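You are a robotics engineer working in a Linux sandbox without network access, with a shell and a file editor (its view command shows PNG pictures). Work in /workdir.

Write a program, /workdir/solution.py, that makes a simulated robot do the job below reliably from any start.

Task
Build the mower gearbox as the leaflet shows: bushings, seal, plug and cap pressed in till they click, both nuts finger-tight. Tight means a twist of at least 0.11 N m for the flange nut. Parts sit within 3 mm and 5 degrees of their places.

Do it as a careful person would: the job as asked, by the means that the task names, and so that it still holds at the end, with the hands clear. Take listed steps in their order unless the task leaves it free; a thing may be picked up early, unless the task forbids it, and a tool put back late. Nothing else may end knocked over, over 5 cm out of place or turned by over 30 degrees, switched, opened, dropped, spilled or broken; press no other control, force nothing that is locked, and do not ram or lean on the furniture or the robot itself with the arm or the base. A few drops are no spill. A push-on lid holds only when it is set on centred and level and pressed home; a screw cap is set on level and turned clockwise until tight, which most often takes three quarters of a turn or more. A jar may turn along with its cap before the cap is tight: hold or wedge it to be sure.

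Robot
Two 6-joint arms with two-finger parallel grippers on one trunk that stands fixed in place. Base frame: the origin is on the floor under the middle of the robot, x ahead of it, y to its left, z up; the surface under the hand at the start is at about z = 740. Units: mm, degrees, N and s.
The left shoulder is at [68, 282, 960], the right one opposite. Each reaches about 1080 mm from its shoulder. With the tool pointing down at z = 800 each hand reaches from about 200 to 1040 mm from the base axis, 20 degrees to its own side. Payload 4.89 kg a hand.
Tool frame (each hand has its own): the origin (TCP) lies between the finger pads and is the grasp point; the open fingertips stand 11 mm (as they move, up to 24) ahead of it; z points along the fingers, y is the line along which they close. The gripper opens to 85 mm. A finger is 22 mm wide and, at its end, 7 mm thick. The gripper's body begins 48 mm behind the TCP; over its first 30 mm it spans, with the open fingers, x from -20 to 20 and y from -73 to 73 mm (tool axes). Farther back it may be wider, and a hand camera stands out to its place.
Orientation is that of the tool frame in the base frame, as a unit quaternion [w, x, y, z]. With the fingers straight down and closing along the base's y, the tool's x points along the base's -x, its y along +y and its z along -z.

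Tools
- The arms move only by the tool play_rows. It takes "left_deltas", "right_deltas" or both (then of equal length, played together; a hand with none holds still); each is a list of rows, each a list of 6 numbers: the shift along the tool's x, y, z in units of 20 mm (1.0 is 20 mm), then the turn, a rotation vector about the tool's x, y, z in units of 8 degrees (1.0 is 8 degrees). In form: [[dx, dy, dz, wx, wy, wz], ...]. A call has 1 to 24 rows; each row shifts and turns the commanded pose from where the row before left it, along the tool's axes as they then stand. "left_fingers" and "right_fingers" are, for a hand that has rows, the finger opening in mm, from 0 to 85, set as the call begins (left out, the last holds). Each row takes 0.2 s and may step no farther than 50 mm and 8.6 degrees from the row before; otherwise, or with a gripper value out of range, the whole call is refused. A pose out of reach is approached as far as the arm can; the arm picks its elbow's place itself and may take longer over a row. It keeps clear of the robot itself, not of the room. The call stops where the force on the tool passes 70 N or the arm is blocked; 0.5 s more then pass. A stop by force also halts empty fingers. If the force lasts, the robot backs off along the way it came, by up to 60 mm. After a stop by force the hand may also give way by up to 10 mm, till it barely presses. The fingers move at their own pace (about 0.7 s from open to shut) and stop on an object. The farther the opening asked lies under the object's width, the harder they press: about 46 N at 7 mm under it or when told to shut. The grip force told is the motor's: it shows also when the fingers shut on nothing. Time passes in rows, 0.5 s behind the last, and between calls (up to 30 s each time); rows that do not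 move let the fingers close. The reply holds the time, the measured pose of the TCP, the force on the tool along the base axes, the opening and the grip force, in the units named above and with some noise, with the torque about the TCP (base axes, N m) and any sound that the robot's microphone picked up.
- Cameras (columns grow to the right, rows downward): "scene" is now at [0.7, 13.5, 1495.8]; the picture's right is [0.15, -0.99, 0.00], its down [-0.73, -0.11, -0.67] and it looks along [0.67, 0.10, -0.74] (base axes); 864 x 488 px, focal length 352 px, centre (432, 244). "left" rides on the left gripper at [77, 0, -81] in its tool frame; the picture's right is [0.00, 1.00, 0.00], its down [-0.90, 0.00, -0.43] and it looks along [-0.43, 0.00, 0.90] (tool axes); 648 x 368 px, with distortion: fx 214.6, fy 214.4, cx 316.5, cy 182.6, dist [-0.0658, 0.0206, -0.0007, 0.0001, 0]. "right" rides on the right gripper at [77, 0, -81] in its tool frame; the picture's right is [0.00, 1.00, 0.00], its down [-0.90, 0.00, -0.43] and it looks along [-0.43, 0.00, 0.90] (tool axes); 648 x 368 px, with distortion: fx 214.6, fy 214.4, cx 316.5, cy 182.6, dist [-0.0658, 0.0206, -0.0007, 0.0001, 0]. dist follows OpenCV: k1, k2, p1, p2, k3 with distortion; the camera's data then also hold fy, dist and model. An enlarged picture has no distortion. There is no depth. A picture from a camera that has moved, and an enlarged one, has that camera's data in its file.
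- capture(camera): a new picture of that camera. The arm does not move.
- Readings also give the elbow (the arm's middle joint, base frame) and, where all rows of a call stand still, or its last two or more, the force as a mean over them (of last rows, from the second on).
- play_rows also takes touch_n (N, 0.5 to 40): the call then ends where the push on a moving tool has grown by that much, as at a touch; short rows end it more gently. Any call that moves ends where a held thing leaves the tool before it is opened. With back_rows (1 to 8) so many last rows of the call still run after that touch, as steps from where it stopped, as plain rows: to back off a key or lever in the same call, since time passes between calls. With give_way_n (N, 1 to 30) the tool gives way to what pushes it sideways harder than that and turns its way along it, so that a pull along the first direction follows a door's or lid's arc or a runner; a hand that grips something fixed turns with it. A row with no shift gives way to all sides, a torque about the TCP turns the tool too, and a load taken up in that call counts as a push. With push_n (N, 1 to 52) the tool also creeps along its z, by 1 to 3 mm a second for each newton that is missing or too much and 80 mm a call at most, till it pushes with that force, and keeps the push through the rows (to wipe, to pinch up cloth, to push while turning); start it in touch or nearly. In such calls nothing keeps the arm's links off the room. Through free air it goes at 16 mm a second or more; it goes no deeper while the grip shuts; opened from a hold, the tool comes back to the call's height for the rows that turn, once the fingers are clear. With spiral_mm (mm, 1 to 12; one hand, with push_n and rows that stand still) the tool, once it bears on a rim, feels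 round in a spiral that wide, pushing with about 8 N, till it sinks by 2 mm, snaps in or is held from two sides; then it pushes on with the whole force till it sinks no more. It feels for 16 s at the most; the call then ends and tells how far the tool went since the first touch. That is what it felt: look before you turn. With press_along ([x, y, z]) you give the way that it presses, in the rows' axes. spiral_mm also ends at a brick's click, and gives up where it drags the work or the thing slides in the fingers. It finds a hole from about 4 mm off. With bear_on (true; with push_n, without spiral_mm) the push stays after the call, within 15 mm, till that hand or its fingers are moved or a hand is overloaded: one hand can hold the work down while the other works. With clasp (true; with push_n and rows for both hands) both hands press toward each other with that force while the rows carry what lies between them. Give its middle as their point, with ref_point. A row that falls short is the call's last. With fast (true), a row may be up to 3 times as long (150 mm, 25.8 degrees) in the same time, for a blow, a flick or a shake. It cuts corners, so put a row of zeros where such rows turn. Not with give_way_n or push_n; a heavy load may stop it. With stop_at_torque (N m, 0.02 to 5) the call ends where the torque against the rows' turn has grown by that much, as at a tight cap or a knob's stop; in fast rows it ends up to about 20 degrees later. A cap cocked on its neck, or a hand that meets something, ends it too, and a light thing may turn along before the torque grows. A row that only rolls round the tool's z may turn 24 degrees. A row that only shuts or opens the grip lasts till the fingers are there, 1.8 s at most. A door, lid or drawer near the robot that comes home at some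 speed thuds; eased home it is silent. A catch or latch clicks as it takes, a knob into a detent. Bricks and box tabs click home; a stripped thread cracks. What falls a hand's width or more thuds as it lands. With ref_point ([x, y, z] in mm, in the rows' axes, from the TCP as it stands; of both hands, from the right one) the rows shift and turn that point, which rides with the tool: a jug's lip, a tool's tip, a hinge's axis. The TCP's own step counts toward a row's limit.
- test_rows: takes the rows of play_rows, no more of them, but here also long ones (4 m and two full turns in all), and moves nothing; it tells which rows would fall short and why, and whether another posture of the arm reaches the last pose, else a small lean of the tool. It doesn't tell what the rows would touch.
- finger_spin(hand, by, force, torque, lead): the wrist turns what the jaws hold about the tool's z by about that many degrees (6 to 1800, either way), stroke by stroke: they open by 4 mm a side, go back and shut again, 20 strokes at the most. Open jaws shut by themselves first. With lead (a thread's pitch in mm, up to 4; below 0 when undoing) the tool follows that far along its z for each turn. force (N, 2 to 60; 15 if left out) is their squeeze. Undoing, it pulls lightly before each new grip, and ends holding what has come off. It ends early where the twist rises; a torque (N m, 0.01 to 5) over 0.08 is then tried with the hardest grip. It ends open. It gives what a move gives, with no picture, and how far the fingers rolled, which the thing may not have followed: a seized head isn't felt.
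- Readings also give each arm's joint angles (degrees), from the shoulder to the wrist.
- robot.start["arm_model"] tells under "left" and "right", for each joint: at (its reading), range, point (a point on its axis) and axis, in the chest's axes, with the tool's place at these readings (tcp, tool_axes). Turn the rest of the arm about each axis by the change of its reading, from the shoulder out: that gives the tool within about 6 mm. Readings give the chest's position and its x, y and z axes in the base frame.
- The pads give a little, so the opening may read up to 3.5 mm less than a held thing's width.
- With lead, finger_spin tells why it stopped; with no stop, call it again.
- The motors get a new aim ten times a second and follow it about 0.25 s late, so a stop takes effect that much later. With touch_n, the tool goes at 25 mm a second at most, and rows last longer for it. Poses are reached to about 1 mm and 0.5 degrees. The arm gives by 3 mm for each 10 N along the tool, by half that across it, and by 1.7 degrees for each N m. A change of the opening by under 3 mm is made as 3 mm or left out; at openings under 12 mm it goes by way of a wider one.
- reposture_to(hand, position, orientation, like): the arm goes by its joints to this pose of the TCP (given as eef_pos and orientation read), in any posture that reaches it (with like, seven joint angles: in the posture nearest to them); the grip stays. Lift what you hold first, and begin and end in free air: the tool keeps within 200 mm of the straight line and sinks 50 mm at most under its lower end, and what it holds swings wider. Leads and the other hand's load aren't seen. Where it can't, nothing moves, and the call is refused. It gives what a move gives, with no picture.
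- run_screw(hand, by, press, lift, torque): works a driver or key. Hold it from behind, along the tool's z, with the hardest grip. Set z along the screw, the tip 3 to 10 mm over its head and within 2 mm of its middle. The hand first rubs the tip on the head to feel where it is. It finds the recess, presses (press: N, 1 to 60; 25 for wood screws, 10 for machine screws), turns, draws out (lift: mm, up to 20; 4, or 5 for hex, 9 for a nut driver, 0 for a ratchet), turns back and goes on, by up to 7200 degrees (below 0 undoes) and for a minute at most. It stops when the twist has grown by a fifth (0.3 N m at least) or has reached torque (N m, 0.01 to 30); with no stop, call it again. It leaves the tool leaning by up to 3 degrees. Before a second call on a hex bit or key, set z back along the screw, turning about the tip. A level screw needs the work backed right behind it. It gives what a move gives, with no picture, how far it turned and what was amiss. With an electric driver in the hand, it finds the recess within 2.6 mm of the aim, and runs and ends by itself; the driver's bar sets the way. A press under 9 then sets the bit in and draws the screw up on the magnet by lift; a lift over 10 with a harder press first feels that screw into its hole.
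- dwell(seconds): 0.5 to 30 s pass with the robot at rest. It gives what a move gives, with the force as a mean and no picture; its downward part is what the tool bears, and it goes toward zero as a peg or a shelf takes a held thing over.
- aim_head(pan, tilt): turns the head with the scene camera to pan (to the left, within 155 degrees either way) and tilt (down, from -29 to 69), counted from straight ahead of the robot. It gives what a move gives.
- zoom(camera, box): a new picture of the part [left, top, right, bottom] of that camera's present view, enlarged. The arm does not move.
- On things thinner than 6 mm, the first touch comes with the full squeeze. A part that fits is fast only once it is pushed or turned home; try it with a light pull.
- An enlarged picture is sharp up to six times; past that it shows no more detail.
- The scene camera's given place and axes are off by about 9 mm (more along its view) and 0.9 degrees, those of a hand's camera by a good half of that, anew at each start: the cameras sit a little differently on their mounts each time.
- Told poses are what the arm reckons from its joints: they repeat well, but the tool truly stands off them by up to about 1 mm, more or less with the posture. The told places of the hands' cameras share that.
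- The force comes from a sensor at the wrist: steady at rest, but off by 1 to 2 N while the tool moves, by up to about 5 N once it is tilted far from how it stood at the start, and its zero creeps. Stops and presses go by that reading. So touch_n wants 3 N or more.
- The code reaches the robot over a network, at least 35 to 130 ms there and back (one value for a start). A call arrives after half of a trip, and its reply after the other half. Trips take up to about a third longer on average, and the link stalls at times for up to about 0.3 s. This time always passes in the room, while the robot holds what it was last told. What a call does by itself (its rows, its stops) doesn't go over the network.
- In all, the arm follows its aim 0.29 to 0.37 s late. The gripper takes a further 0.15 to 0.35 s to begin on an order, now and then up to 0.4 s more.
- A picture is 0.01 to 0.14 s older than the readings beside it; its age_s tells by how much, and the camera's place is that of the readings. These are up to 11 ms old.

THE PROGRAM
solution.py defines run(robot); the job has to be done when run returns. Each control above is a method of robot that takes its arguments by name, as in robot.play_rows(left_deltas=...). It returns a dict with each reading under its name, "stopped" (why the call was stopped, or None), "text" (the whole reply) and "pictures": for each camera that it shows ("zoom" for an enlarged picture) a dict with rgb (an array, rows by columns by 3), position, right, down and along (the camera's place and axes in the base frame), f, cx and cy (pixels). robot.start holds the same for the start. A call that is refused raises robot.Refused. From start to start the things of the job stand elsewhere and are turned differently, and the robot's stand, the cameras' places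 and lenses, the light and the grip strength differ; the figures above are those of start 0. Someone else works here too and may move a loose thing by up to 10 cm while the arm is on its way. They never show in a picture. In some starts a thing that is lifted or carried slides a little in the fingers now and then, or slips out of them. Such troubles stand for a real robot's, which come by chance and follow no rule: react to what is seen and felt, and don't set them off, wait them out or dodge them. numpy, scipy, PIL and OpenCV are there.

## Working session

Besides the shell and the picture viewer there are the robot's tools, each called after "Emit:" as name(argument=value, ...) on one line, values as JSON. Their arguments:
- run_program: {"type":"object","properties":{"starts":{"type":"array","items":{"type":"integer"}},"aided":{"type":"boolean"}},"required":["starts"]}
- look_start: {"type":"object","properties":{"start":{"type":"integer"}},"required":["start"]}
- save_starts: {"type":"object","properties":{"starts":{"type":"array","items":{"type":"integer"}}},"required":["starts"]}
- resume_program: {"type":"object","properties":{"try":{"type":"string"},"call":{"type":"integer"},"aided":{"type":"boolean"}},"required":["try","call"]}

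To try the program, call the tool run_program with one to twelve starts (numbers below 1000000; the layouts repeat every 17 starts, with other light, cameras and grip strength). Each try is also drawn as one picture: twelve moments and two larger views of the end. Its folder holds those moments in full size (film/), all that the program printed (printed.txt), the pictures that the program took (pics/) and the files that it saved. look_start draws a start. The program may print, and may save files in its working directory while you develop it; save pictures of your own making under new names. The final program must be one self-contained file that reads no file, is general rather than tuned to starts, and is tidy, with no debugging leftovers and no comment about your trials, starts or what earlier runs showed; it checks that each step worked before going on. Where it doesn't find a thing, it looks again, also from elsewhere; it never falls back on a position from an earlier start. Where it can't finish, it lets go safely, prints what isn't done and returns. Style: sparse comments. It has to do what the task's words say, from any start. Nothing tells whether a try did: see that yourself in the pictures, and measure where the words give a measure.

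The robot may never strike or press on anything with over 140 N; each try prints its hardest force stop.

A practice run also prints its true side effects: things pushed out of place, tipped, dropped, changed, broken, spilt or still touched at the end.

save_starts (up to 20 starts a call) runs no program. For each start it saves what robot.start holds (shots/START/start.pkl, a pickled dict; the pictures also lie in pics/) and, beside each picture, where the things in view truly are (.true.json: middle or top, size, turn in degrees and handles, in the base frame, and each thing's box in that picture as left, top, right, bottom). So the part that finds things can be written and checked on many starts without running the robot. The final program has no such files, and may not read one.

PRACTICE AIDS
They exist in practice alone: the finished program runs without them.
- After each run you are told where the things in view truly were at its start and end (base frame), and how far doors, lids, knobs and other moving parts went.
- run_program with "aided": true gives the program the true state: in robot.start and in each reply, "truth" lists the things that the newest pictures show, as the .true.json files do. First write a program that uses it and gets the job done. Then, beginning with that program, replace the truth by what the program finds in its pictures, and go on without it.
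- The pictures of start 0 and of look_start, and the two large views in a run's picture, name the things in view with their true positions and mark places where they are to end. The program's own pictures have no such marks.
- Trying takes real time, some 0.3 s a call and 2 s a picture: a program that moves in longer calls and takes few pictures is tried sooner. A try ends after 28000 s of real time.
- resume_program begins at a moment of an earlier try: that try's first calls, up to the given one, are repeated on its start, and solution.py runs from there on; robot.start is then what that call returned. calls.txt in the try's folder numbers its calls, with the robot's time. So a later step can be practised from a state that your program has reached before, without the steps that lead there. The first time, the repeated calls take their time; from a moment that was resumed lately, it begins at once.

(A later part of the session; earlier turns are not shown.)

View /tmp/a.png

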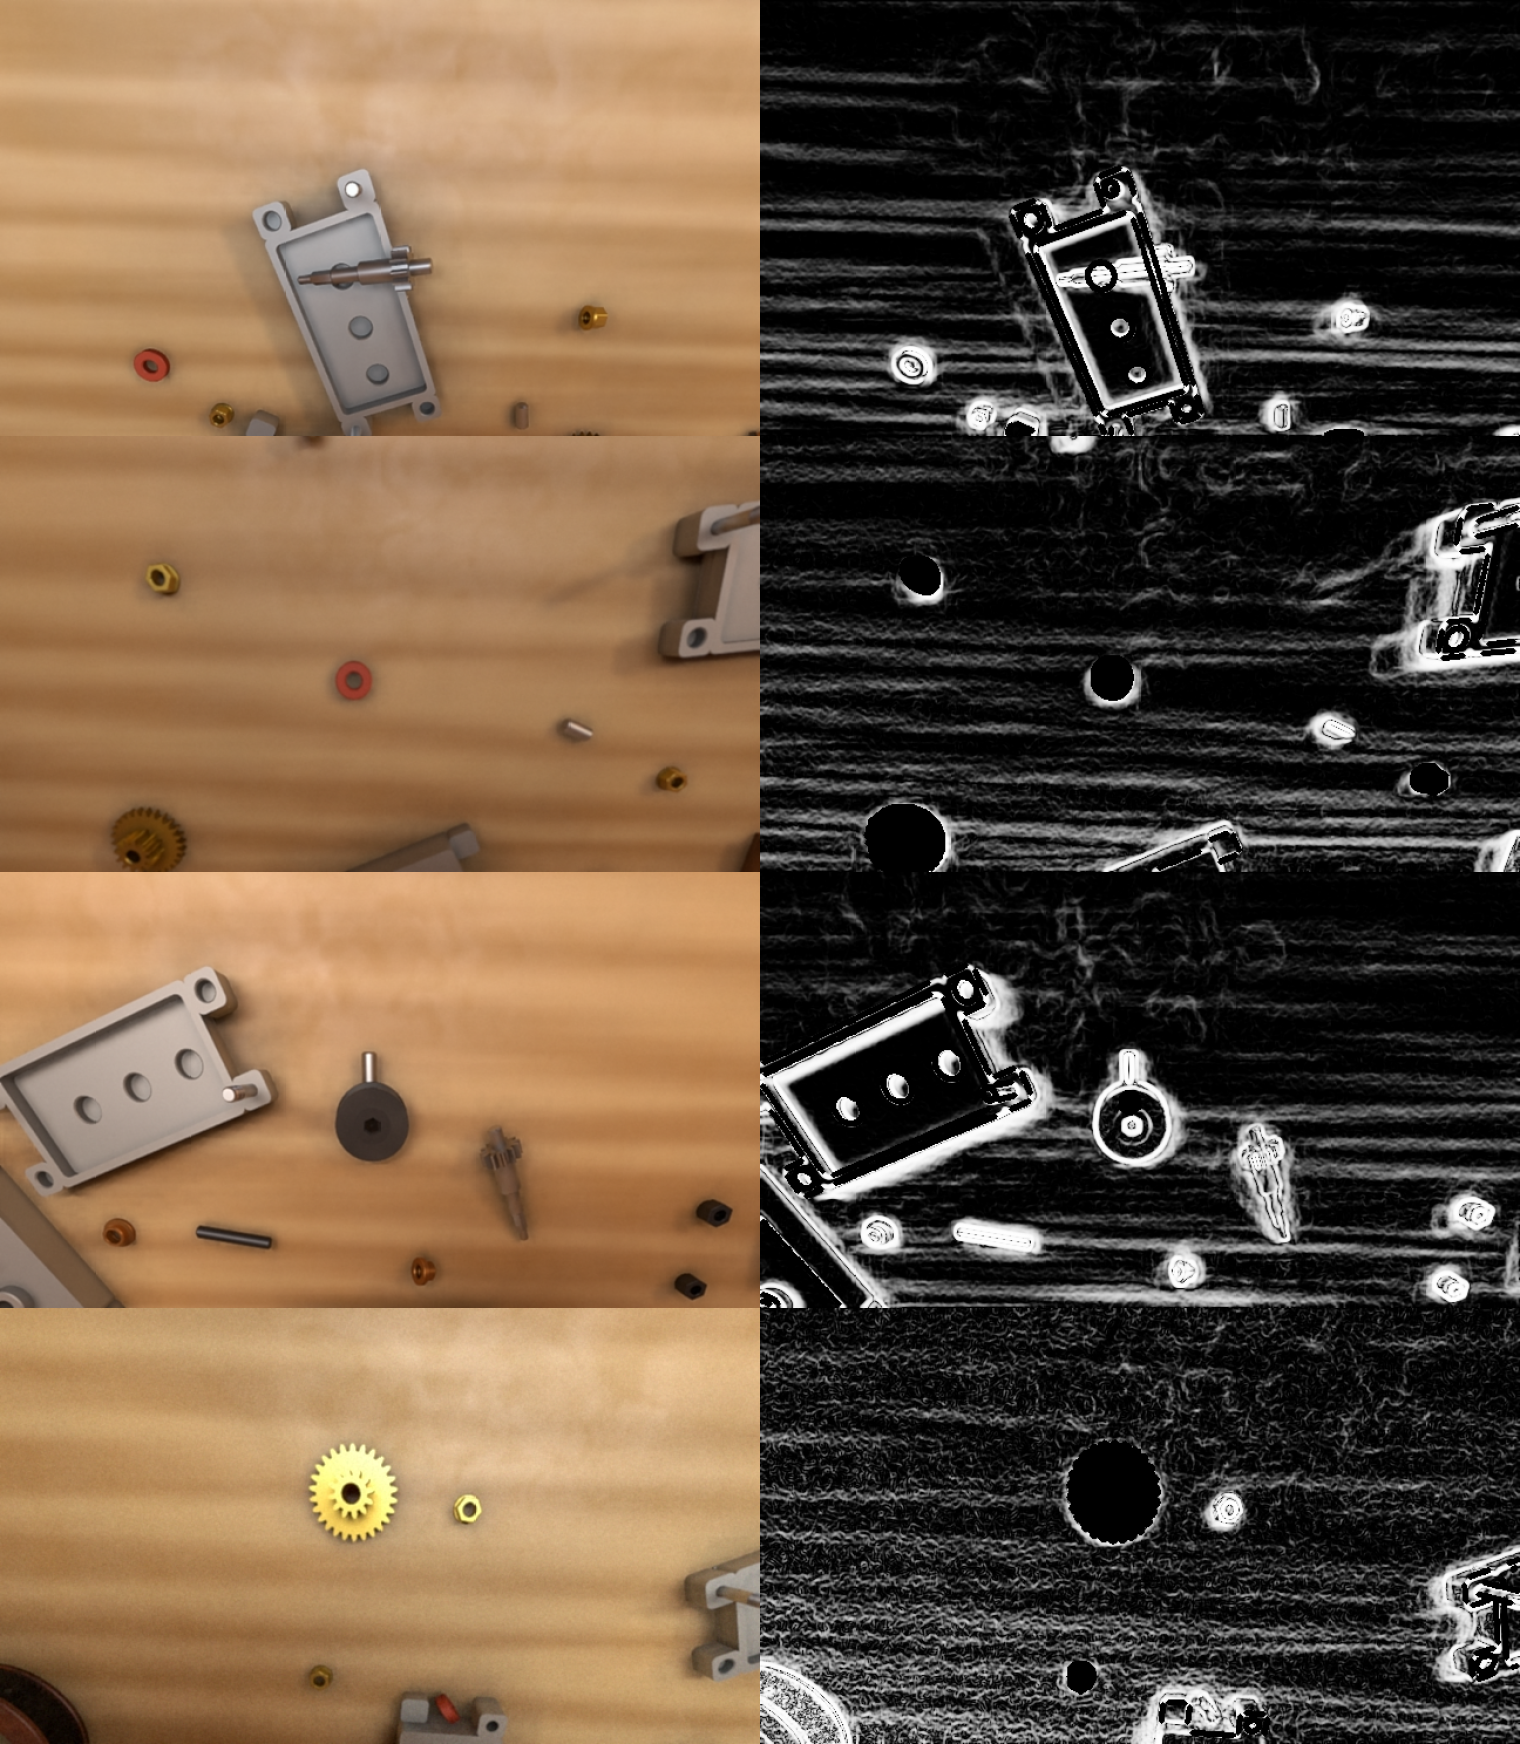

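```bash
cd /workdir/dev; wc -l src/*.py; cat src/10_geometry.py src/20_shapes.py
```

```text
   76 src/10_geometry.py
  265 src/20_shapes.py
  349 src/30_vision.py
  193 src/40_hand.py
  171 src/50_bench.py
  436 src/60_worker.py
  296 src/70_job.py
 1786 total
"""Builds the mower gearbox in the order of its leaflet.

Every part has an edge model that is found and fitted in the pictures of the hand cameras.
Poses are 4 x 4 matrices in mm; a part's origin is the middle of its foot, its z points up.
"""
from collections import namedtuple
from contextlib import suppress
from itertools import product

import cv2
import numpy as np
from numpy.linalg import inv, norm
from scipy.optimize import least_squares
from scipy.spatial.transform import Rotation


class Trouble(Exception):
    """A step did not work out."""


# ---------------------------------------------------------------- poses

def move(x=0.0, y=0.0, z=0.0):
    T = np.eye(4)
    T[:3, 3] = x, y, z
    return T


def turn(x=0.0, y=0.0, z=0.0):
    T = np.eye(4)
    T[:3, :3] = Rotation.from_rotvec([x, y, z], degrees=True).as_matrix()
    return T


def above(T, height):
    return move(z=height) @ T


def screw(v):
    return move(*v[:3]) @ turn(*v[3:])


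def gap(A, B):
    """Shift and turn that lead from A to B, in the axes of A."""
    D = inv(A) @ B
    return np.r_[D[:3, 3], Rotation.from_matrix(D[:3, :3]).as_rotvec(degrees=True)]


def apply(T, points):
    return np.asarray(points, float) @ T[:3, :3].T + T[:3, 3]


def wrap(angle, period=360.0):
    return (angle + period / 2) % period - period / 2


def heading(T):
    q = Rotation.from_matrix(T[:3, :3]).as_quat()
    return wrap(2 * np.degrees(np.arctan2(q[2], q[3])))


def bearing(v):
    return np.degrees(np.arctan2(v[1], v[0]))


def lean(T):
    return np.degrees(np.arccos(np.clip(T[2, 2], -1, 1)))


DOWN = turn(y=180)


def tool(point, yaw, pitch=0.0):
    """Fingers down; at yaw 0 the camera is on the robot's side and a negative pitch points away from it."""
    return move(*point) @ turn(z=yaw) @ DOWN @ turn(y=pitch)


# ---------------------------------------------------------------- shapes

def ring(r, z, x=0.0, y=0.0):
    a = np.linspace(0, 2 * np.pi, int(np.clip(5 * r, 20, 72)), endpoint=False)
    return np.c_[x + r * np.cos(a), y + r * np.sin(a), 0 * a + z, -np.sin(a), np.cos(a), 0 * a]


def line(a, b, pitch=2.0):
    a, d = np.array(a, float), np.subtract(b, a)
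    n = max(1, round(norm(d) / pitch))
    return np.c_[a + np.outer(np.arange(n) + 0.5, d / n), np.tile(d / norm(d), (n, 1))]


def outline(plan, z, pitch=1.3):
    return np.vstack([line([*a, z], [*b, z], pitch) for a, b in zip(plan, np.roll(plan, -1, 0))])


def hexagon(flats):
    a = np.radians(np.arange(0, 360, 60))
    return np.c_[np.cos(a), np.sin(a)] * flats / np.sqrt(3)


def teeth(count, z):
    """Gear outline of module 2 with a tooth on the x axis."""
    flank = [(count - 2.6, 1.18 + count / 38), (count, 1.42), (count + 1.65, 0.6)]
    tooth = np.array([(r, -w) for r, w in flank] + flank[::-1])
    return outline(np.vstack([tooth @ turn(z=-k * 360 / count)[:2, :2] for k in range(count)]), z, 2.5)


def crests(count, z0, z1):
    """The edges along the tips of a gear's teeth."""
    tips = [apply(turn(z=k * 360 / count), (count + 1.65, y, 0))[:2] for k in range(count) for y in (-0.6, 0.6)]
    return np.vstack([line((*p, z0), (*p, z1), count / 10) for p in tips])


def rod(r, z0, z1, bore=0.0, x=0.0, y=0.0):
    return x, y, r, z0, z1, bore


def box(x0, x1, y0, y1, z0, z1):
    return min(x0, x1), min(y0, y1), z0, max(x0, x1), max(y0, y1), z1


def corners(b):
    return np.stack(np.meshgrid(*np.reshape(b, (2, 3)).T), -1).reshape(-1, 3)


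class Shape:
    """Level edges, upright ribs, rods that show their sides, and fill and boxes that only hide and hinder.

    The edges under it count once it has fallen over.
    """

    def __init__(self, name, edges, rods=(), fill=(), boxes=(), period=0.0, ribs=(), under=()):
        self.name, self.period, self.ribs = name, period, ribs
        self.edges = np.vstack([np.zeros((0, 6)), *edges])
        self.all_edges = np.vstack([self.edges, *under])
        self.rods = np.reshape(rods, (-1, 6)).astype(float)
        self.tubes = np.reshape([*rods, *fill], (-1, 6)).astype(float)
        self.boxes = np.reshape(boxes, (-1, 6)).astype(float)
        skin = [ring(r, z, x, y) for x, y, r, z0, z1, _ in self.tubes for z in np.linspace(z0, z1, 2 + int(z1 - z0) // 8)]
        for x0, y0, z0, x1, y1, z1 in self.boxes:
            plan = [(x0, y0), (x1, y0), (x1, y1), (x0, y1)]
            skin += [outline(plan, z, 3.0) for z in np.linspace(z0, z1, 2 + int(z1 - z0) // 8)]
        self.skin = np.vstack([self.all_edges, *skin])[:, :3]
        self.height = self.skin[:, 2].max()
        self.radius = norm(self.skin[:, :2], axis=1).max()
        self.size = max(self.height / 2, self.radius)

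    def lines(self, eye, fallen):
        """All edges that may show from there."""
        ribs = [] if fallen else list(self.ribs)
        for x, y, r, z0, z1, _ in self.rods:
            d = eye[:2] - (x, y)
            if norm(d) > 1.5 * r and z1 - z0 > 3:
                angles = np.arctan2(d[1], d[0]) + np.array([1, -1]) * np.arccos(r / norm(d))
                ribs += [(x + r * np.cos(a), y + r * np.sin(a), z0 + 0.5, z1 - 0.5, 1.2) for a in angles]
        sides = [line((x, y, z0), (x, y, z1), pitch * norm(eye - (x, y, z1)) / norm(eye[:2] - (x, y)))
                 for x, y, z0, z1, pitch in ribs]
        return np.vstack([self.all_edges if fallen else self.edges, *sides])

    def solids(self):
        """The corner points of each convex piece."""
        tubes = [np.vstack([ring(r, z0, x, y), ring(r, z1, x, y)])[:, :3] for x, y, r, z0, z1, _ in self.tubes]
        return tubes + [corners(b) for b in self.boxes]

    def hides(self, points, eye, margin):
        """Whether the solids, grown by the margin, lie between the points and the eye."""
        p, d = points[:, None], (eye - points)[:, None] + 1e-9
        near, far = (self.boxes[:, :3] - margin - p) / d, (self.boxes[:, 3:] + margin - p) / d
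        depth = np.minimum(np.maximum(near, far).min(2), 1) - np.maximum(np.minimum(near, far).max(2), 0)
        off, flat = p[..., :2] - self.tubes[:, :2], (d[..., :2] ** 2).sum(2)
        middle = -(off * d[..., :2]).sum(2) / flat

        def half(r):
            return np.sqrt(np.maximum(middle ** 2 - ((off ** 2).sum(2) - np.maximum(r, 0) ** 2) / flat, 0))

        outer, inner = half(self.tubes[:, 2] + margin), half(self.tubes[:, 5] - margin * (self.tubes[:, 5] > 0))
        low, high = ((self.tubes[:, k] + s * margin - p[..., 2]) / d[..., 2] for k, s in ((3, -1), (4, 1)))
        a = np.maximum(np.maximum(np.minimum(low, high), middle - outer), 0)
        b = np.minimum(np.minimum(np.maximum(low, high), middle + outer), 1)
        through = b - a - np.maximum(np.minimum(b, middle + inner) - np.maximum(a, middle - inner), 0)
        return (np.hstack([depth, through]) * norm(d, axis=2) > 0.2).any(1)


BORES = (-45.0, -7.0, 31.0)
STUDS = ((-78.0, 28.0), (78.0, -28.0))
DOWEL_HOLES = ((78.0, 28.0), (-78.0, -28.0))


def ear(x, y, z):
    s = np.sign(x)
    return [line((s * 87.5, y - 5, z), (s * 87.5, y + 5, z), 1.3),
            *(line((x - 5, y + k, z), (x + 5, y + k, z), 1.3) for k in (-10, 10))]


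def case_shape():
    edges, boxes = [ring(8.9, 12, x) for x in BORES], []
    for s in (1, -1):
        edges += [line((-60, s * 38, 24), (60, s * 38, 24), 3), line((s * 69, -14, 24), (s * 69, 14, 24)),
                  line((-58, s * 32.85, 24), (58, s * 32.85, 24), 3), line((s * 63.85, -28, 24), (s * 63.85, 28, 24))]
        boxes += [box(-69, 69, s * 32.85, s * 38, 0, 24), box(s * 63.85, s * 69, -38, 38, 0, 24)]
    for x, y in STUDS + DOWEL_HOLES:
        edges += [*ear(x, y, 24), ring(3, 71, x, y) if x * y < 0 else ring(6.05, 24, x, y)]
        boxes.append(box(x - 9.5, x + 9.5, y - 10, y + 10, 0, 24))
    return Shape("case", edges, [rod(3.75, 26, 54, 0, *p) for p in STUDS],
                 [rod(4, 54, 70, 0, *p) for p in STUDS], boxes, 360)


def cover_shape():
    edges = [ring(r, z, x) for x in BORES for r, z in ((11.5, 45), (5.8, 45))]
    boxes = [box(-69, 69, -38, 38, 0, 33)]
    for s in (1, -1):
        edges += [line((-60, s * 38, 33), (60, s * 38, 33), 3), line((s * 69, -14, 33), (s * 69, 14, 33))]
    for x, y in STUDS + DOWEL_HOLES:
        top = 33 if x * y < 0 else 22
        edges += ear(x, y, top) + [ring(4.45, 33, x, y)] * (top == 33)
        boxes.append(box(x - 9.5, x + 9.5, y - 10, y + 10, 0, top))
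    return Shape("cover", edges, [rod(12.4, 33, 44.1, 5.3, x) for x in BORES], (), boxes, 360)


CASE, COVER = case_shape(), cover_shape()
RACK_HOLES = ((25, 0), (25, 60), (25, -58), (-28, 60), (-28, 5))
RACK = Shape("rack", [outline([(50, 90), (-50, 90), (-50, -90), (50, -90)], 18, 4), *(ring(5.9, 18, *p) for p in RACK_HOLES)],
             boxes=[box(-50, 50, -90, 90, 0, 18)], period=360)
BUSHING = Shape("bushing", [ring(10.8, 11.5), ring(11, 7.7), ring(6.25, 11.7), ring(5.25, 10.6)],
                [rod(11, 7.7, 11.3, 5.25), rod(7.6, 1, 7.7, 5.25)], under=[ring(7.6, 0.9), ring(5.4, 0), ring(7.6, 7.7)])
INPUT = Shape("input shaft",
              [teeth(12, 23.2), ring(7.5, 46.2), ring(5, 65.5), outline(hexagon(7.95), 80.3), ring(3, 90.4), ring(2.1, 91.3)],
              [rod(7.5, 23.2, 46.2), rod(5, 46.8, 65.5), rod(3, 81.5, 90.4), rod(5, 1.2, 12.5)],
              [rod(12, 13, 23.2), rod(4.1, 65.5, 80.3)], period=60, ribs=[(*p, 67, 78.5, 0.4) for p in hexagon(8)],
              under=[teeth(12, 13), crests(12, 13, 23), ring(3.8, 0), ring(5, 1.2)])
IDLER = Shape("idler shaft", [ring(3.8, 55), ring(4.95, 53.75), ring(4.95, 1.25)], [rod(4.95, 1.25, 53.75)],
              under=[ring(3.8, 0)])
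CLUSTER = Shape("cluster gear", [teeth(26, 10), teeth(12, 32), ring(5.9, 32)],
                fill=[rod(26, 0, 10, 5.3), rod(12.5, 10, 32, 5.9)], period=180,
                under=[teeth(26, 0), crests(26, 0, 10), ring(5.9, 0)])
OUTPUT = Shape("output gear", [teeth(26, 34.9), ring(9.4, 46), ring(8.6, 46.8), ring(4.96, 86.2), ring(3.6, 87.7)],
               [rod(9.4, 34.9, 46), rod(4.96, 46.8, 86.2), rod(5, 1.2, 12.5)],
               [rod(26, 25, 34.9), rod(9.4, 12.5, 25)], period=360 / 26,
               under=[teeth(26, 25), crests(26, 25, 35), ring(9.4, 13), ring(3.8, 0), ring(5, 1.2)])
DOWEL = Shape("dowel pin", [ring(3.7, 21.2), ring(5, 19.8), ring(5, 1.3)], [rod(5, 1.3, 19.8)], under=[ring(3.7, 0)])
NUT = Shape("flange nut", [outline(hexagon(13.7), 11.9), ring(4.5, 12), ring(8.8, 1.6), ring(8.8, 0.3)],
            fill=[rod(6.9, 1.8, 12, 4.4), rod(8.75, 0, 1.8, 4.4)], period=60,
            under=[ring(4.5, 0), *(line((*p, 2.2), (*p, 11.4), 1) for p in hexagon(13.9))])
PLUG = Shape("vent plug", [ring(6.5, 17.8), ring(8, 16.3), ring(8, 8)], [rod(8, 8, 16.3), rod(5.1, 1, 8)],
             under=[ring(4.1, 0), ring(5.1, 1)])
SEAL = Shape("oil seal", [ring(11.4, 8), ring(12.1, 7.1), ring(12.1, 0.6), ring(6.3, 8), ring(5.3, 7)],
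             [rod(12.1, 0.6, 7.1, 5.3)], under=[ring(11.4, 0), ring(6.3, 0)])
PULLEY = Shape("pulley", [ring(23.9, 15), ring(23.9, 1), outline(hexagon(10.6), 15), outline(hexagon(8.5), 13.8)],
               fill=[rod(23.9, 13.5, 15, 6), rod(23.9, 0, 1.5, 4.3), rod(16, 1.5, 13.5, 4.9)], period=60,
               under=[ring(23.9, 13.5), ring(23.9, 0)])
CAP = Shape("push cap", [ring(7, 12.3), ring(9, 10.3), ring(9, 0.3)], [rod(9, 0.3, 10.3, 3.1)], [rod(7, 10.3, 12.3)],
            under=[ring(4.2, 0), ring(3.1, 1.1)])

# Count; a ring on a top face (radius, height); that face's tint (red, yellow, lightness).
KIT = {
    BUSHING: (3, 8.6, 11.7, (0.38, 0.62, -0.3)),
    INPUT: (1, 8.8, 23.2, (0.03, 0.03, -0.2)),
    IDLER: (1, 2, 55, (0.04, 0.0, -0.85)),
    CLUSTER: (1, 19, 10, (0.2, 0.75, -0.1)),
    OUTPUT: (1, 17, 34.9, (0.02, 0.0, -0.45)),
    DOWEL: (2, 2, 21.2, (0.08, 0.07, 0.05)),
    NUT: (2, 5.6, 12, (0.22, 0.68, -0.1)),
    PLUG: (1, 4, 17.8, (0.02, 0.05, 0.35)),
    SEAL: (1, 8.8, 8, (0.74, 0.22, -0.5)),
    PULLEY: (1, 16, 15, (0.02, 0.0, -0.7)),
    CAP: (1, 4.5, 12.3, (-0.38, -0.45, -0.4)),
}
# The leans at which a part can come to rest, and the parts that are alike at both ends.
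RESTS = {
    BUSHING: (67, 180), INPUT: (99,), IDLER: (90,), CLUSTER: (123, 180), OUTPUT: (47, 113), DOWEL: (90,),
    NUT: (101, 180), PLUG: (68, 90, 180), SEAL: (90,), PULLEY: (90,), CAP: (90, 180),
}
REVERSIBLE = (IDLER, DOWEL, SEAL, PULLEY)


def resting(shape, tilt):
    """The pose at this lean with the middle over the origin, on a flat or on two teeth."""
    spin = {NUT: 30, INPUT: 15, CLUSTER: 180 / 26, OUTPUT: 180 / 26}.get(shape, 0)
    T = turn(y=tilt) @ turn(z=spin) @ move(z=-shape.height / 2)
    return above(T, -apply(T, shape.skin)[:, 2].min())


def fingertip(opening):
    """How far the fingertips stand ahead of the TCP."""
    return np.interp(opening, [0, 12, 20, 30, 40, 55, 70, 85], [23.4, 24, 24, 23.4, 22.6, 20.2, 16.2, 11])


def gripper_boxes(opening):
    y, tip = opening / 2, fingertip(opening)
    boxes = [box(-21, 21, -75, 75, -100, -48), box(-56, 40, -40, 40, -240, -80), box(40, 101, -17, 17, -125, -80)]
    for s in (1, -1):
        boxes += [box(-11, 11, s * y, s * (y + 7.5), tip - 38, tip),
                  box(-11, 11, s * y, s * (y + 14), tip - 42, tip - 6),
                  box(-20, 20, s * min(y + 5, 24), s * (y + 33), -48, tip - 39),
                  box(-20, 20, s * min(y + 5, 14), s * min(y + 44, 75), -48, min(tip - 52, -34))]
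    return np.array(boxes)


def clearance(T, opening, cloud):
    """The least distance between the gripper at this pose and a cloud of points, 30 mm at the most."""
    points = apply(inv(T), cloud)
    points = points[(np.abs(points[:, :2]) < 130).all(1) & (points[:, 2] < 54)][:, None]
    boxes = gripper_boxes(opening)
    out = np.maximum(boxes[:, :3] - points, points - boxes[:, 3:])
    return float((norm(np.maximum(out, 0), axis=2) + np.minimum(out.max(2), 0)).min(initial=30.0))


class Thing:
    """A shape at a pose; one that is not sure may stand or lie otherwise and wants a closer look."""

    def __init__(self, shape, T):
        self.shape, self.T, self.sure = shape, T, True

    @property
    def place(self):
        return self.T[:3, 3]

    @property
    def middle(self):
        return apply(self.T, [0, 0, self.shape.height / 2])

    @property
    def fallen(self):
        return lean(self.T) > 20

    def skin(self):
        return apply(self.T, self.shape.skin)

    def hides(self, points, eye, margin):
        back = inv(self.T)
        return self.shape.hides(apply(back, points), apply(back, eye), margin)

    def edges(self, eye, others=()):
        """Points and directions of the edges that the eye sees."""
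        local = self.shape.lines(apply(inv(self.T), eye), self.fallen)
        points, along = apply(self.T, local[:, :3]), local[:, 3:] @ self.T[:3, :3].T
        seen = ~self.hides(points, eye, -0.15)
        for other in others:
            if other is not self and seen.any():
                seen[seen] = ~other.hides(points[seen], eye, 0.6)
        return points[seen], along[seen]
```

```bash
cd /workdir/dev; cat src/30_vision.py
```

```text
# ---------------------------------------------------------------- vision

BENCH = 740.0
CAMERA_SLACK = (4, 4, 8, 0.6, 0.6, 0.6)


def edge_field(image, faint):
    """Edge direction as a doubled angle; its length nears 1 on edges that are stronger than faint."""
    gx, gy = (cv2.Sobel(image, cv2.CV_32F, k, 1 - k, scale=1 / 8) for k in (1, 0))
    xx, yy, xy = (cv2.transform(a * b, np.ones((1, 3))) for a, b in ((gx, gx), (gy, gy), (gx, gy)))
    return cv2.divide(cv2.merge([xx - yy, 2 * xy]), cv2.merge([xx + yy + faint ** 2] * 2))


def doubled(normals):
    return np.stack([normals[..., 0] ** 2 - normals[..., 1] ** 2, 2 * normals[..., 0] * normals[..., 1]], -1)


def sample(image, uv):
    grid = np.float32(uv).reshape(-1, uv.shape[-2], 2)
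    out = cv2.remap(image, grid, None, cv2.INTER_LINEAR, borderMode=cv2.BORDER_REPLICATE)
    return out.reshape(*uv.shape[:-1], -1)


def told_pose(picture):
    T = move(*picture["position"])
    T[:3, :3] = Rotation.from_matrix(np.c_[picture["right"], picture["down"], picture["along"]]).as_matrix()
    return T


class Camera:
    """What has been learnt about a camera: its pose in its told pose, and the tints of grey and of the bench."""

    def __init__(self):
        self.reset()

    def reset(self):
        self.fix, self.grey, self.wood, self.bench = np.eye(4), np.zeros(2), np.zeros(2), BENCH


class View:
    """An enlarged picture; blockers are the things that rode in front of the camera."""

    def __init__(self, picture, camera, blockers=()):
        self.rgb, self.told, self.camera, self.blockers = picture["rgb"], told_pose(picture), camera, list(blockers)
        self.K = np.array([[picture["f"], 0, picture["cx"]], [0, picture["f"], picture["cy"]], [0, 0, 1]])
        self.image = cv2.GaussianBlur(np.log(np.float32(self.rgb) + 12), (0, 0), 0.9)
        self.field = edge_field(self.image, 0.02)
        self.light = np.median(self.image[::8, ::8, 1])

    @property
    def T(self):
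        return self.told @ self.camera.fix

    @property
    def eye(self):
        return self.T[:3, 3]

    def project(self, points):
        q = apply(inv(self.T), points) @ self.K.T
        return q[..., :2] / np.maximum(q[..., 2:], 1.0)

    def shows(self, uv):
        return ((uv > 3) & (uv < np.array(self.rgb.shape[1::-1]) - 4)).all(-1)

    def uncovered(self, things=()):
        """A mask of the picture without the blockers and these things."""
        mask = np.ones(self.rgb.shape[:2], "u1")
        for thing in [*self.blockers, *things]:
            for solid in thing.shape.solids():
                q = apply(inv(self.T) @ thing.T, solid) @ self.K.T
                if q[:, 2].min() > 5:
                    cv2.fillConvexPoly(mask, cv2.convexHull(np.int32(q[:, :2] / q[:, 2:])), 0)
        return cv2.erode(mask, np.ones((5, 5)))

    def trace(self, thing, others=()):
        """The visible edge points, their pixels and their normals in the picture."""
        points, along = thing.edges(self.eye, [*self.blockers, *others])
        uv = self.project(points)
        t = self.project(points + 0.1 * along) - uv
        normals = np.c_[t[:, 1], -t[:, 0]] / (norm(t, axis=1)[:, None] + 1e-9)
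        keep = self.shows(uv)
        return points[keep], uv[keep], normals[keep]

    def support(self, thing, others=()):
        """From 0 where the picture has nothing to do with the thing to 1 where it shows all its edges."""
        _, uv, normals = self.trace(thing, others)
        if len(uv) < 12:
            return 0.0
        return float((sample(self.field, uv) * doubled(normals)).sum(1).mean())

    def forget(self, things):
        """Wipes out the edges that these things account for."""
        keep = self.uncovered([thing for thing in things if thing.shape in KIT])
        for thing in things:
            for point, uv, normal in zip(*self.trace(thing, things)):
                scale = self.K[0, 0] / norm(point - self.eye)
                ends = np.int32(uv + 0.5 + np.outer((2, -2), normal[::-1] * (scale, -scale)))
                cv2.line(keep, *ends.tolist(), 0, int(2 * scale + 2))
        self.field = self.field * keep[..., None]

    def seek(self, uv, normals, span):
        """Distance along each normal to the likeliest edge, and that edge's strength."""
        t = np.arange(-span - 1, span + 1.01, 0.5)
        spots, beside = uv[:, None] + t[:, None] * normals[:, None], normals[:, None, ::-1] * (1, -1)
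        profile = sum(sample(self.image, spots + k * beside) for k in (-1.5, 0, 1.5)) / 3
        slope, t = norm(profile[:, 2:] - profile[:, :-2], axis=2), t[2:-2]
        a, b, c = slope[:, :-2], slope[:, 1:-1], slope[:, 2:]
        merit = ((b >= a) & (b >= c)) * np.minimum(b, 0.06) * np.exp(-(t / span) ** 2)
        k = np.arange(len(uv)), merit.argmax(1)
        shift = t[k[1]] + 0.25 * (a[k] - c[k]) / np.minimum(a[k] - 2 * b[k] + c[k], -1e-6)
        return shift, b[k] * (merit[k] > 0)

    def tint(self, points):
        """Redness, yellowness and lightness at these points, counted from the castings' grey."""
        r, g, b = np.moveaxis(sample(self.image, self.project(points)), -1, 0)
        return np.stack([r - g - self.camera.grey[0], g - b - self.camera.grey[1], g - self.light], -1)


def fit(thing, views, slack, spans=(1.0, 0.6, 0.4, 0.3), others=(), frame=np.eye(4), with_camera=False):
    """Moves the thing onto its edges and returns its support.

    slack: how far it may be off (mm and degrees) in the frame, which is given in its own axes;
    spans: the search distances in mm. With with_camera the camera's correction is fitted too.
    """
    start, fix = thing.T @ frame, views[0].camera.fix
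    weight = 1 / np.r_[slack, CAMERA_SLACK if with_camera else []]
    for span in spans:
        rows, shifts, trust, scales = [], [], [], []
        for view in views:
            points, uv, normals = view.trace(thing, others)
            if len(uv) < 8:
                continue
            T = view.T
            q = apply(inv(T), points)
            scale = view.K[0, 0] / q[:, 2]
            reach = max(span * np.median(scale), 2.0)
            shift, strength = view.seek(uv, normals, reach)
            pull = np.c_[normals, -(normals * q[:, :2]).sum(1) / q[:, 2]] * scale[:, None] @ T[:3, :3].T
            rows.append(np.hstack([
                sign * np.c_[pull @ F[:3, :3], np.radians(np.cross(points - F[:3, 3], pull)) @ F[:3, :3]]
                for sign, F in [(1, thing.T @ frame), (-1, T)][:1 + with_camera]]))
            shifts.append(shift)
            trust.append(np.minimum(strength / 0.04, 1) ** 2 * (strength > 0.008))
            scales.append(np.full(len(uv), max(reach / 4, 0.5)))
        if not rows:
            return 0.0
        A, b, trust, scales = np.vstack(rows), *map(np.concatenate, (shifts, trust, scales))
        drift = np.r_[gap(start, thing.T @ frame), gap(np.eye(4), fix) if with_camera else []]
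        step = np.zeros(len(weight))
        for ease in (3, 1.5, 1, 1):
            w = 0.3 * trust / (1 + ((b - A @ step) / (ease * scales)) ** 2)
            step = np.linalg.solve(A.T * w @ A + np.diag(weight ** 2), A.T * w @ b - weight ** 2 * drift)
        thing.T = thing.T @ frame @ screw(step[:6]) @ inv(frame)
        if with_camera:
            fix[:] = fix @ screw(step[6:])
    return float(np.mean([view.support(thing, others) for view in views]))


def fit_best(thing, view, groups, slack, spans, others=(), frame=np.eye(4)):
    """Fits the thing from the likeliest pose of each group and keeps the best fit; returns its support."""
    tries = [max((Thing(thing.shape, T) for T in poses), key=lambda t: view.support(t, others)) for poses in groups]
    supports = [fit(t, [view], slack, spans, others, frame) for t in tries]
    thing.T = tries[int(np.argmax(supports))].T
    return max(supports)


def phases(thing):
    """Groups of poses that turn a toothed or six-sided thing about its axis."""
    period = thing.shape.period % 360
    angles = np.arange(-period / 2, period / 2, 40 / thing.shape.radius) if period else [0]
    return [[thing.T @ turn(z=a) for a in part] for part in np.array_split(angles, 4 if period else 1)]


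class TopView:
    """The edges of some views, laid on level planes of a patch of the bench; res is in mm a pixel."""

    def __init__(self, views, low, high, res, bench, ignore=()):
        self.low, self.res, self.bench = np.array(low, float), res, bench
        self.size = tuple(int(n) for n in np.subtract(high, low) / res)
        self.sheets, self.levels = [self.flatten(view, ignore) for view in views], {}
        self.grid = tuple(cv2.getOptimalDFTSize(n + int(40 / res)) for n in self.size[::-1])

    def flatten(self, view, ignore):
        h, w = view.rgb.shape[:2]
        eye, T = view.eye, view.T
        rays = np.array([[0, 0, 1], [w, 0, 1], [0, h, 1], [w, h, 1]]) @ (T[:3, :3] @ inv(view.K)).T
        spread = eye[:2] + rays[:, :2] * (eye[2] - self.bench) / np.maximum(-rays[:, 2:], 0.3)
        low = np.maximum(spread.min(0), self.low - 80)
        size = np.maximum((np.minimum(spread.max(0), self.low + np.array(self.size) * self.res + 80) - low) / self.res, 8)
        size = int(size[0]), int(size[1])
        H = view.K @ inv(T)[:3] @ np.array([[self.res, 0, low[0]], [0, self.res, low[1]], [0, 0, self.bench], [0, 0, 1]])
        shrink = self.res * view.K[0, 0] / (eye[2] - self.bench)
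        image = cv2.GaussianBlur(view.image, (0, 0), 0.5 * shrink) if shrink > 1.3 else view.image
        image = cv2.warpPerspective(image, H, size, flags=cv2.INTER_LINEAR | cv2.WARP_INVERSE_MAP,
                                    borderMode=cv2.BORDER_REPLICATE)
        valid = cv2.warpPerspective(view.uncovered(ignore), H, size, flags=cv2.INTER_NEAREST | cv2.WARP_INVERSE_MAP)
        valid = np.float32(cv2.erode(valid, np.ones((5, 5))))
        field = edge_field(image, 0.035)
        field -= cv2.blur(field, (13, 13)) * 0.7
        return np.dstack([field * valid[..., None], valid]), low, eye

    def level(self, z):
        """The spectrum of the edges at this height over the bench."""
        if z not in self.levels:
            total = 0
            for sheet, low, eye in self.sheets:
                k = (eye[2] - self.bench) / (eye[2] - self.bench - z)
                M = np.c_[k * np.eye(2), (eye[:2] + k * (self.low - eye[:2]) - low) / self.res]
                total = total + cv2.warpAffine(sheet, M, self.size, flags=cv2.INTER_LINEAR | cv2.WARP_INVERSE_MAP)
            field = np.zeros((*self.grid, 2), "f4")
            field[:self.size[1], :self.size[0]] = total[..., :2] / np.maximum(total[..., 2:], 1)
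            self.levels[z] = cv2.dft(field)
        return self.levels[z]

    def heat(self, points, along):
        """How well these edges, given about a point of the bench, match at each place."""
        flat = norm(along[:, :2], axis=1) > 0.7
        points, along = points[flat], along[flat, :2] / norm(along[flat, :2], axis=1)[:, None]
        total, left = np.zeros((*self.grid, 2), "f4"), np.ones(len(points), bool)
        while left.any():
            layer = left & (points[:, 2] > points[left, 2].max() - 3 * self.res)
            left &= ~layer
            if layer.sum() < 0.08 * len(points):
                continue
            xy, votes = points[layer, :2] / self.res, -doubled(along[layer])
            kernel, cell, part = np.zeros_like(total), np.int32(np.floor(xy)), xy % 1
            for i, j in np.ndindex(2, 2):
                share = np.abs(1 - i - part[:, 0]) * np.abs(1 - j - part[:, 1])
                np.add.at(kernel, (cell[:, 1] + j, cell[:, 0] + i), votes * share[:, None])
            level = self.level(round(points[layer, 2].mean() / self.res) * self.res)
            total += cv2.mulSpectrums(level, cv2.dft(kernel), 0, conjB=True)
        return cv2.idft(total, flags=cv2.DFT_SCALE)[:self.size[1], :self.size[0], 0] / max(len(points), 1)

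    def find(self, shape, stances, count=1, eye=(0, 0, 2000)):
        """The best matches as (score, thing); a stance is a pose about a point of the bench."""
        self.levels.clear()
        best, which = np.full(self.size[::-1], -1, "f4"), np.zeros(self.size[::-1], int)
        for k, stance in enumerate(stances):
            heat = self.heat(*Thing(shape, stance).edges(np.array(eye, float)))
            which[heat > best] = k
            best = np.maximum(best, heat)
        found = []
        for _ in range(count):
            j, i = np.unravel_index(best.argmax(), best.shape)
            spot = move(*(self.low + self.res * np.array([i, j])), self.bench)
            found.append((float(best[j, i]), Thing(shape, spot @ stances[which[j, i]])))
            cv2.circle(best, (int(i), int(j)), int(min(shape.radius + 4, 40) / self.res), -1, -1)
        return found


STANDING = (2, 2, 0.2, 0.005, 0.005, 3)
LYING = (2, 2, 0.3, 0.005, 0.005, 8)


def spot(thing, view, reach, others=(), slack=STANDING, swing=180):
    """Finds a thing that stands up to reach mm and swing degrees off where it was thought to be."""
    shape, place = thing.shape, thing.place
    res, half = np.clip(shape.radius / 50, 0.3, 1.4), shape.radius + reach
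    swing = min(swing, shape.period / 2, 15 if shape is CLUSTER else 180)
    step = np.degrees(2.2 * res / shape.radius)
    stances = [move(*-place) @ thing.T @ turn(z=a) for a in np.arange(-swing, swing + 0.01, step)]
    top = TopView([view], place[:2] - half, place[:2] + half, res, place[2])
    thing.T = top.find(shape, stances, 1, view.eye - place)[0][1].T
    spans = res * np.array([2.5, 2, 1.2, 0.8, 0.6])
    fit(thing, [view], slack, spans[:3], others)
    return fit_best(thing, view, phases(thing), slack, spans, others)


def stances(shape, z=0.0, tilt=0, res=1.0):
    """Poses about a point of the bench that differ by a little more than the pixels tell apart."""
    if tilt % 180:
        period, count = 180 if shape in REVERSIBLE else 360, max(24, int(3 * shape.size / res))
    else:
        period = {INPUT: 30, CLUSTER: 360 / 26}.get(shape, shape.period)
        count = 90 if period == 360 else 4 if period else 1
    T = resting(shape, tilt) if tilt else np.eye(4)
    return [move(z=z) @ turn(z=a) @ T for a in np.linspace(0, period, count, endpoint=False)]


def fit_level(thing, views, slack, spans, others=()):
    """Fits a thing however it lies; the slack is along and about the base's axes."""
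    return fit(thing, views, slack, spans, others, inv(thing.T) @ move(*thing.middle))


def make_out_lie(shape, views, place, heights):
    """How a part stands, lies or leans near a place, as (support, thing)."""
    res, half = np.clip(shape.size / 25, 0.5, 1.2), shape.size + 18
    spans, found = res * np.array([5, 4, 3, 2, 1.2, 0.8]), []
    for view, z in product(views, heights):
        top = TopView([view], place[:2] - half, place[:2] + half, res, view.camera.bench + z)
        for tilt in (0, *RESTS[shape]):
            for group in np.array_split(stances(shape, 0, tilt, res), 6 if tilt % 180 else 1):
                thing = top.find(shape, group, 1, view.eye - (*place[:2], top.bench))[0][1]
                fit_level(thing, [view], LYING, spans[2:4])
                found.append((fit_level(thing, views, LYING, spans[1:]) - 0.05 * bool(z), thing))
    for _, thing in sorted(found, key=lambda hit: -hit[0])[:4]:
        free = Thing(shape, thing.T)
        found.append((fit_level(free, views, (3, 3, 4, 8, 8, 8), spans) - 0.08, free))
    return max(found, key=lambda hit: hit[0])


def fit_ends(thing, view, slack=STANDING):
    """Decides which way round a bare casting or the rack stands."""
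    return fit_best(thing, view, [[thing.T], [thing.T @ turn(z=180)]], slack, (2, 1.5, 1, 0.8))


def calibrate(thing, views):
    """Corrects the camera's place on its hand from views of the case or cover; returns the support."""
    fix, marks = views[0].camera.fix, [(x, y, 28) for x in (-60, 60) for y in (-30, 30)]
    seen, start = [], thing.T
    for view in views:
        own = Thing(thing.shape, start)
        spot(own, view, 25, slack=(3, 3, 5, 0.3, 0.3, 3), swing=5)
        seen.append(view.project(apply(own.T, marks)))

    def misfit(x):
        fix[:], thing.T = screw(x[:6]), start @ move(*x[6:9]) @ turn(z=x[9])
        pixels = [view.project(apply(thing.T, marks)) for view in views]
        return np.r_[np.ravel(np.subtract(pixels, seen)), x[:6] / CAMERA_SLACK]

    misfit(least_squares(misfit, np.zeros(10), loss="soft_l1").x)
    fit_ends(thing, views[2], (1, 1, 1, 0.005, 0.005, 1))
    support = fit(thing, views, (3, 3, 3, 0.005, 0.005, 2), (1.5, 1.2, 1, 0.8, 0.6), with_camera=True)
    face = apply(thing.T, [(x, y, 12 if thing.shape is CASE else 33) for x in range(-50, 51, 10) for y in (-17, 17)])
    camera = views[0].camera
    camera.grey = camera.grey + np.median(np.vstack([view.tint(face) for view in views]), axis=0)[:2]
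    camera.bench = thing.place[2]
    return support


def off_colour(thing, views):
    """How much the thing's top differs from the colour of its kind; under 1 is usual."""
    _, r, z, tint = KIT[thing.shape]
    seen = [np.median(view.tint(apply(thing.T, ring(r, z - 2 * thing.fallen)[:, :3])), axis=0) for view in views]
    return np.mean(norm(np.subtract(seen, tint) / (0.2, 0.25, 0.7), axis=1))


def bare(views, points, things=()):
    """Which points of the bench show bare wood in at least one view, and which are seen past the things."""
    wood, seen = np.zeros(points.shape[:-1], bool), np.zeros(points.shape[:-1], bool)
    for view in views:
        uv = view.project(points)
        inside = view.shows(uv) & (sample(view.uncovered(things), uv)[..., 0] > 0)
        tint, (a, b) = view.tint(points), view.camera.wood
        along, across = tint @ (a, b, 0) / (a * a + b * b), tint @ (b, -a, 0) / np.hypot(a, b)
        wood |= inside & (along > 0.55) & (along < 1.9) & (np.abs(across) < 0.065) & (np.abs(tint[..., 2]) < 0.85)
        seen |= inside
    return wood, seen
```

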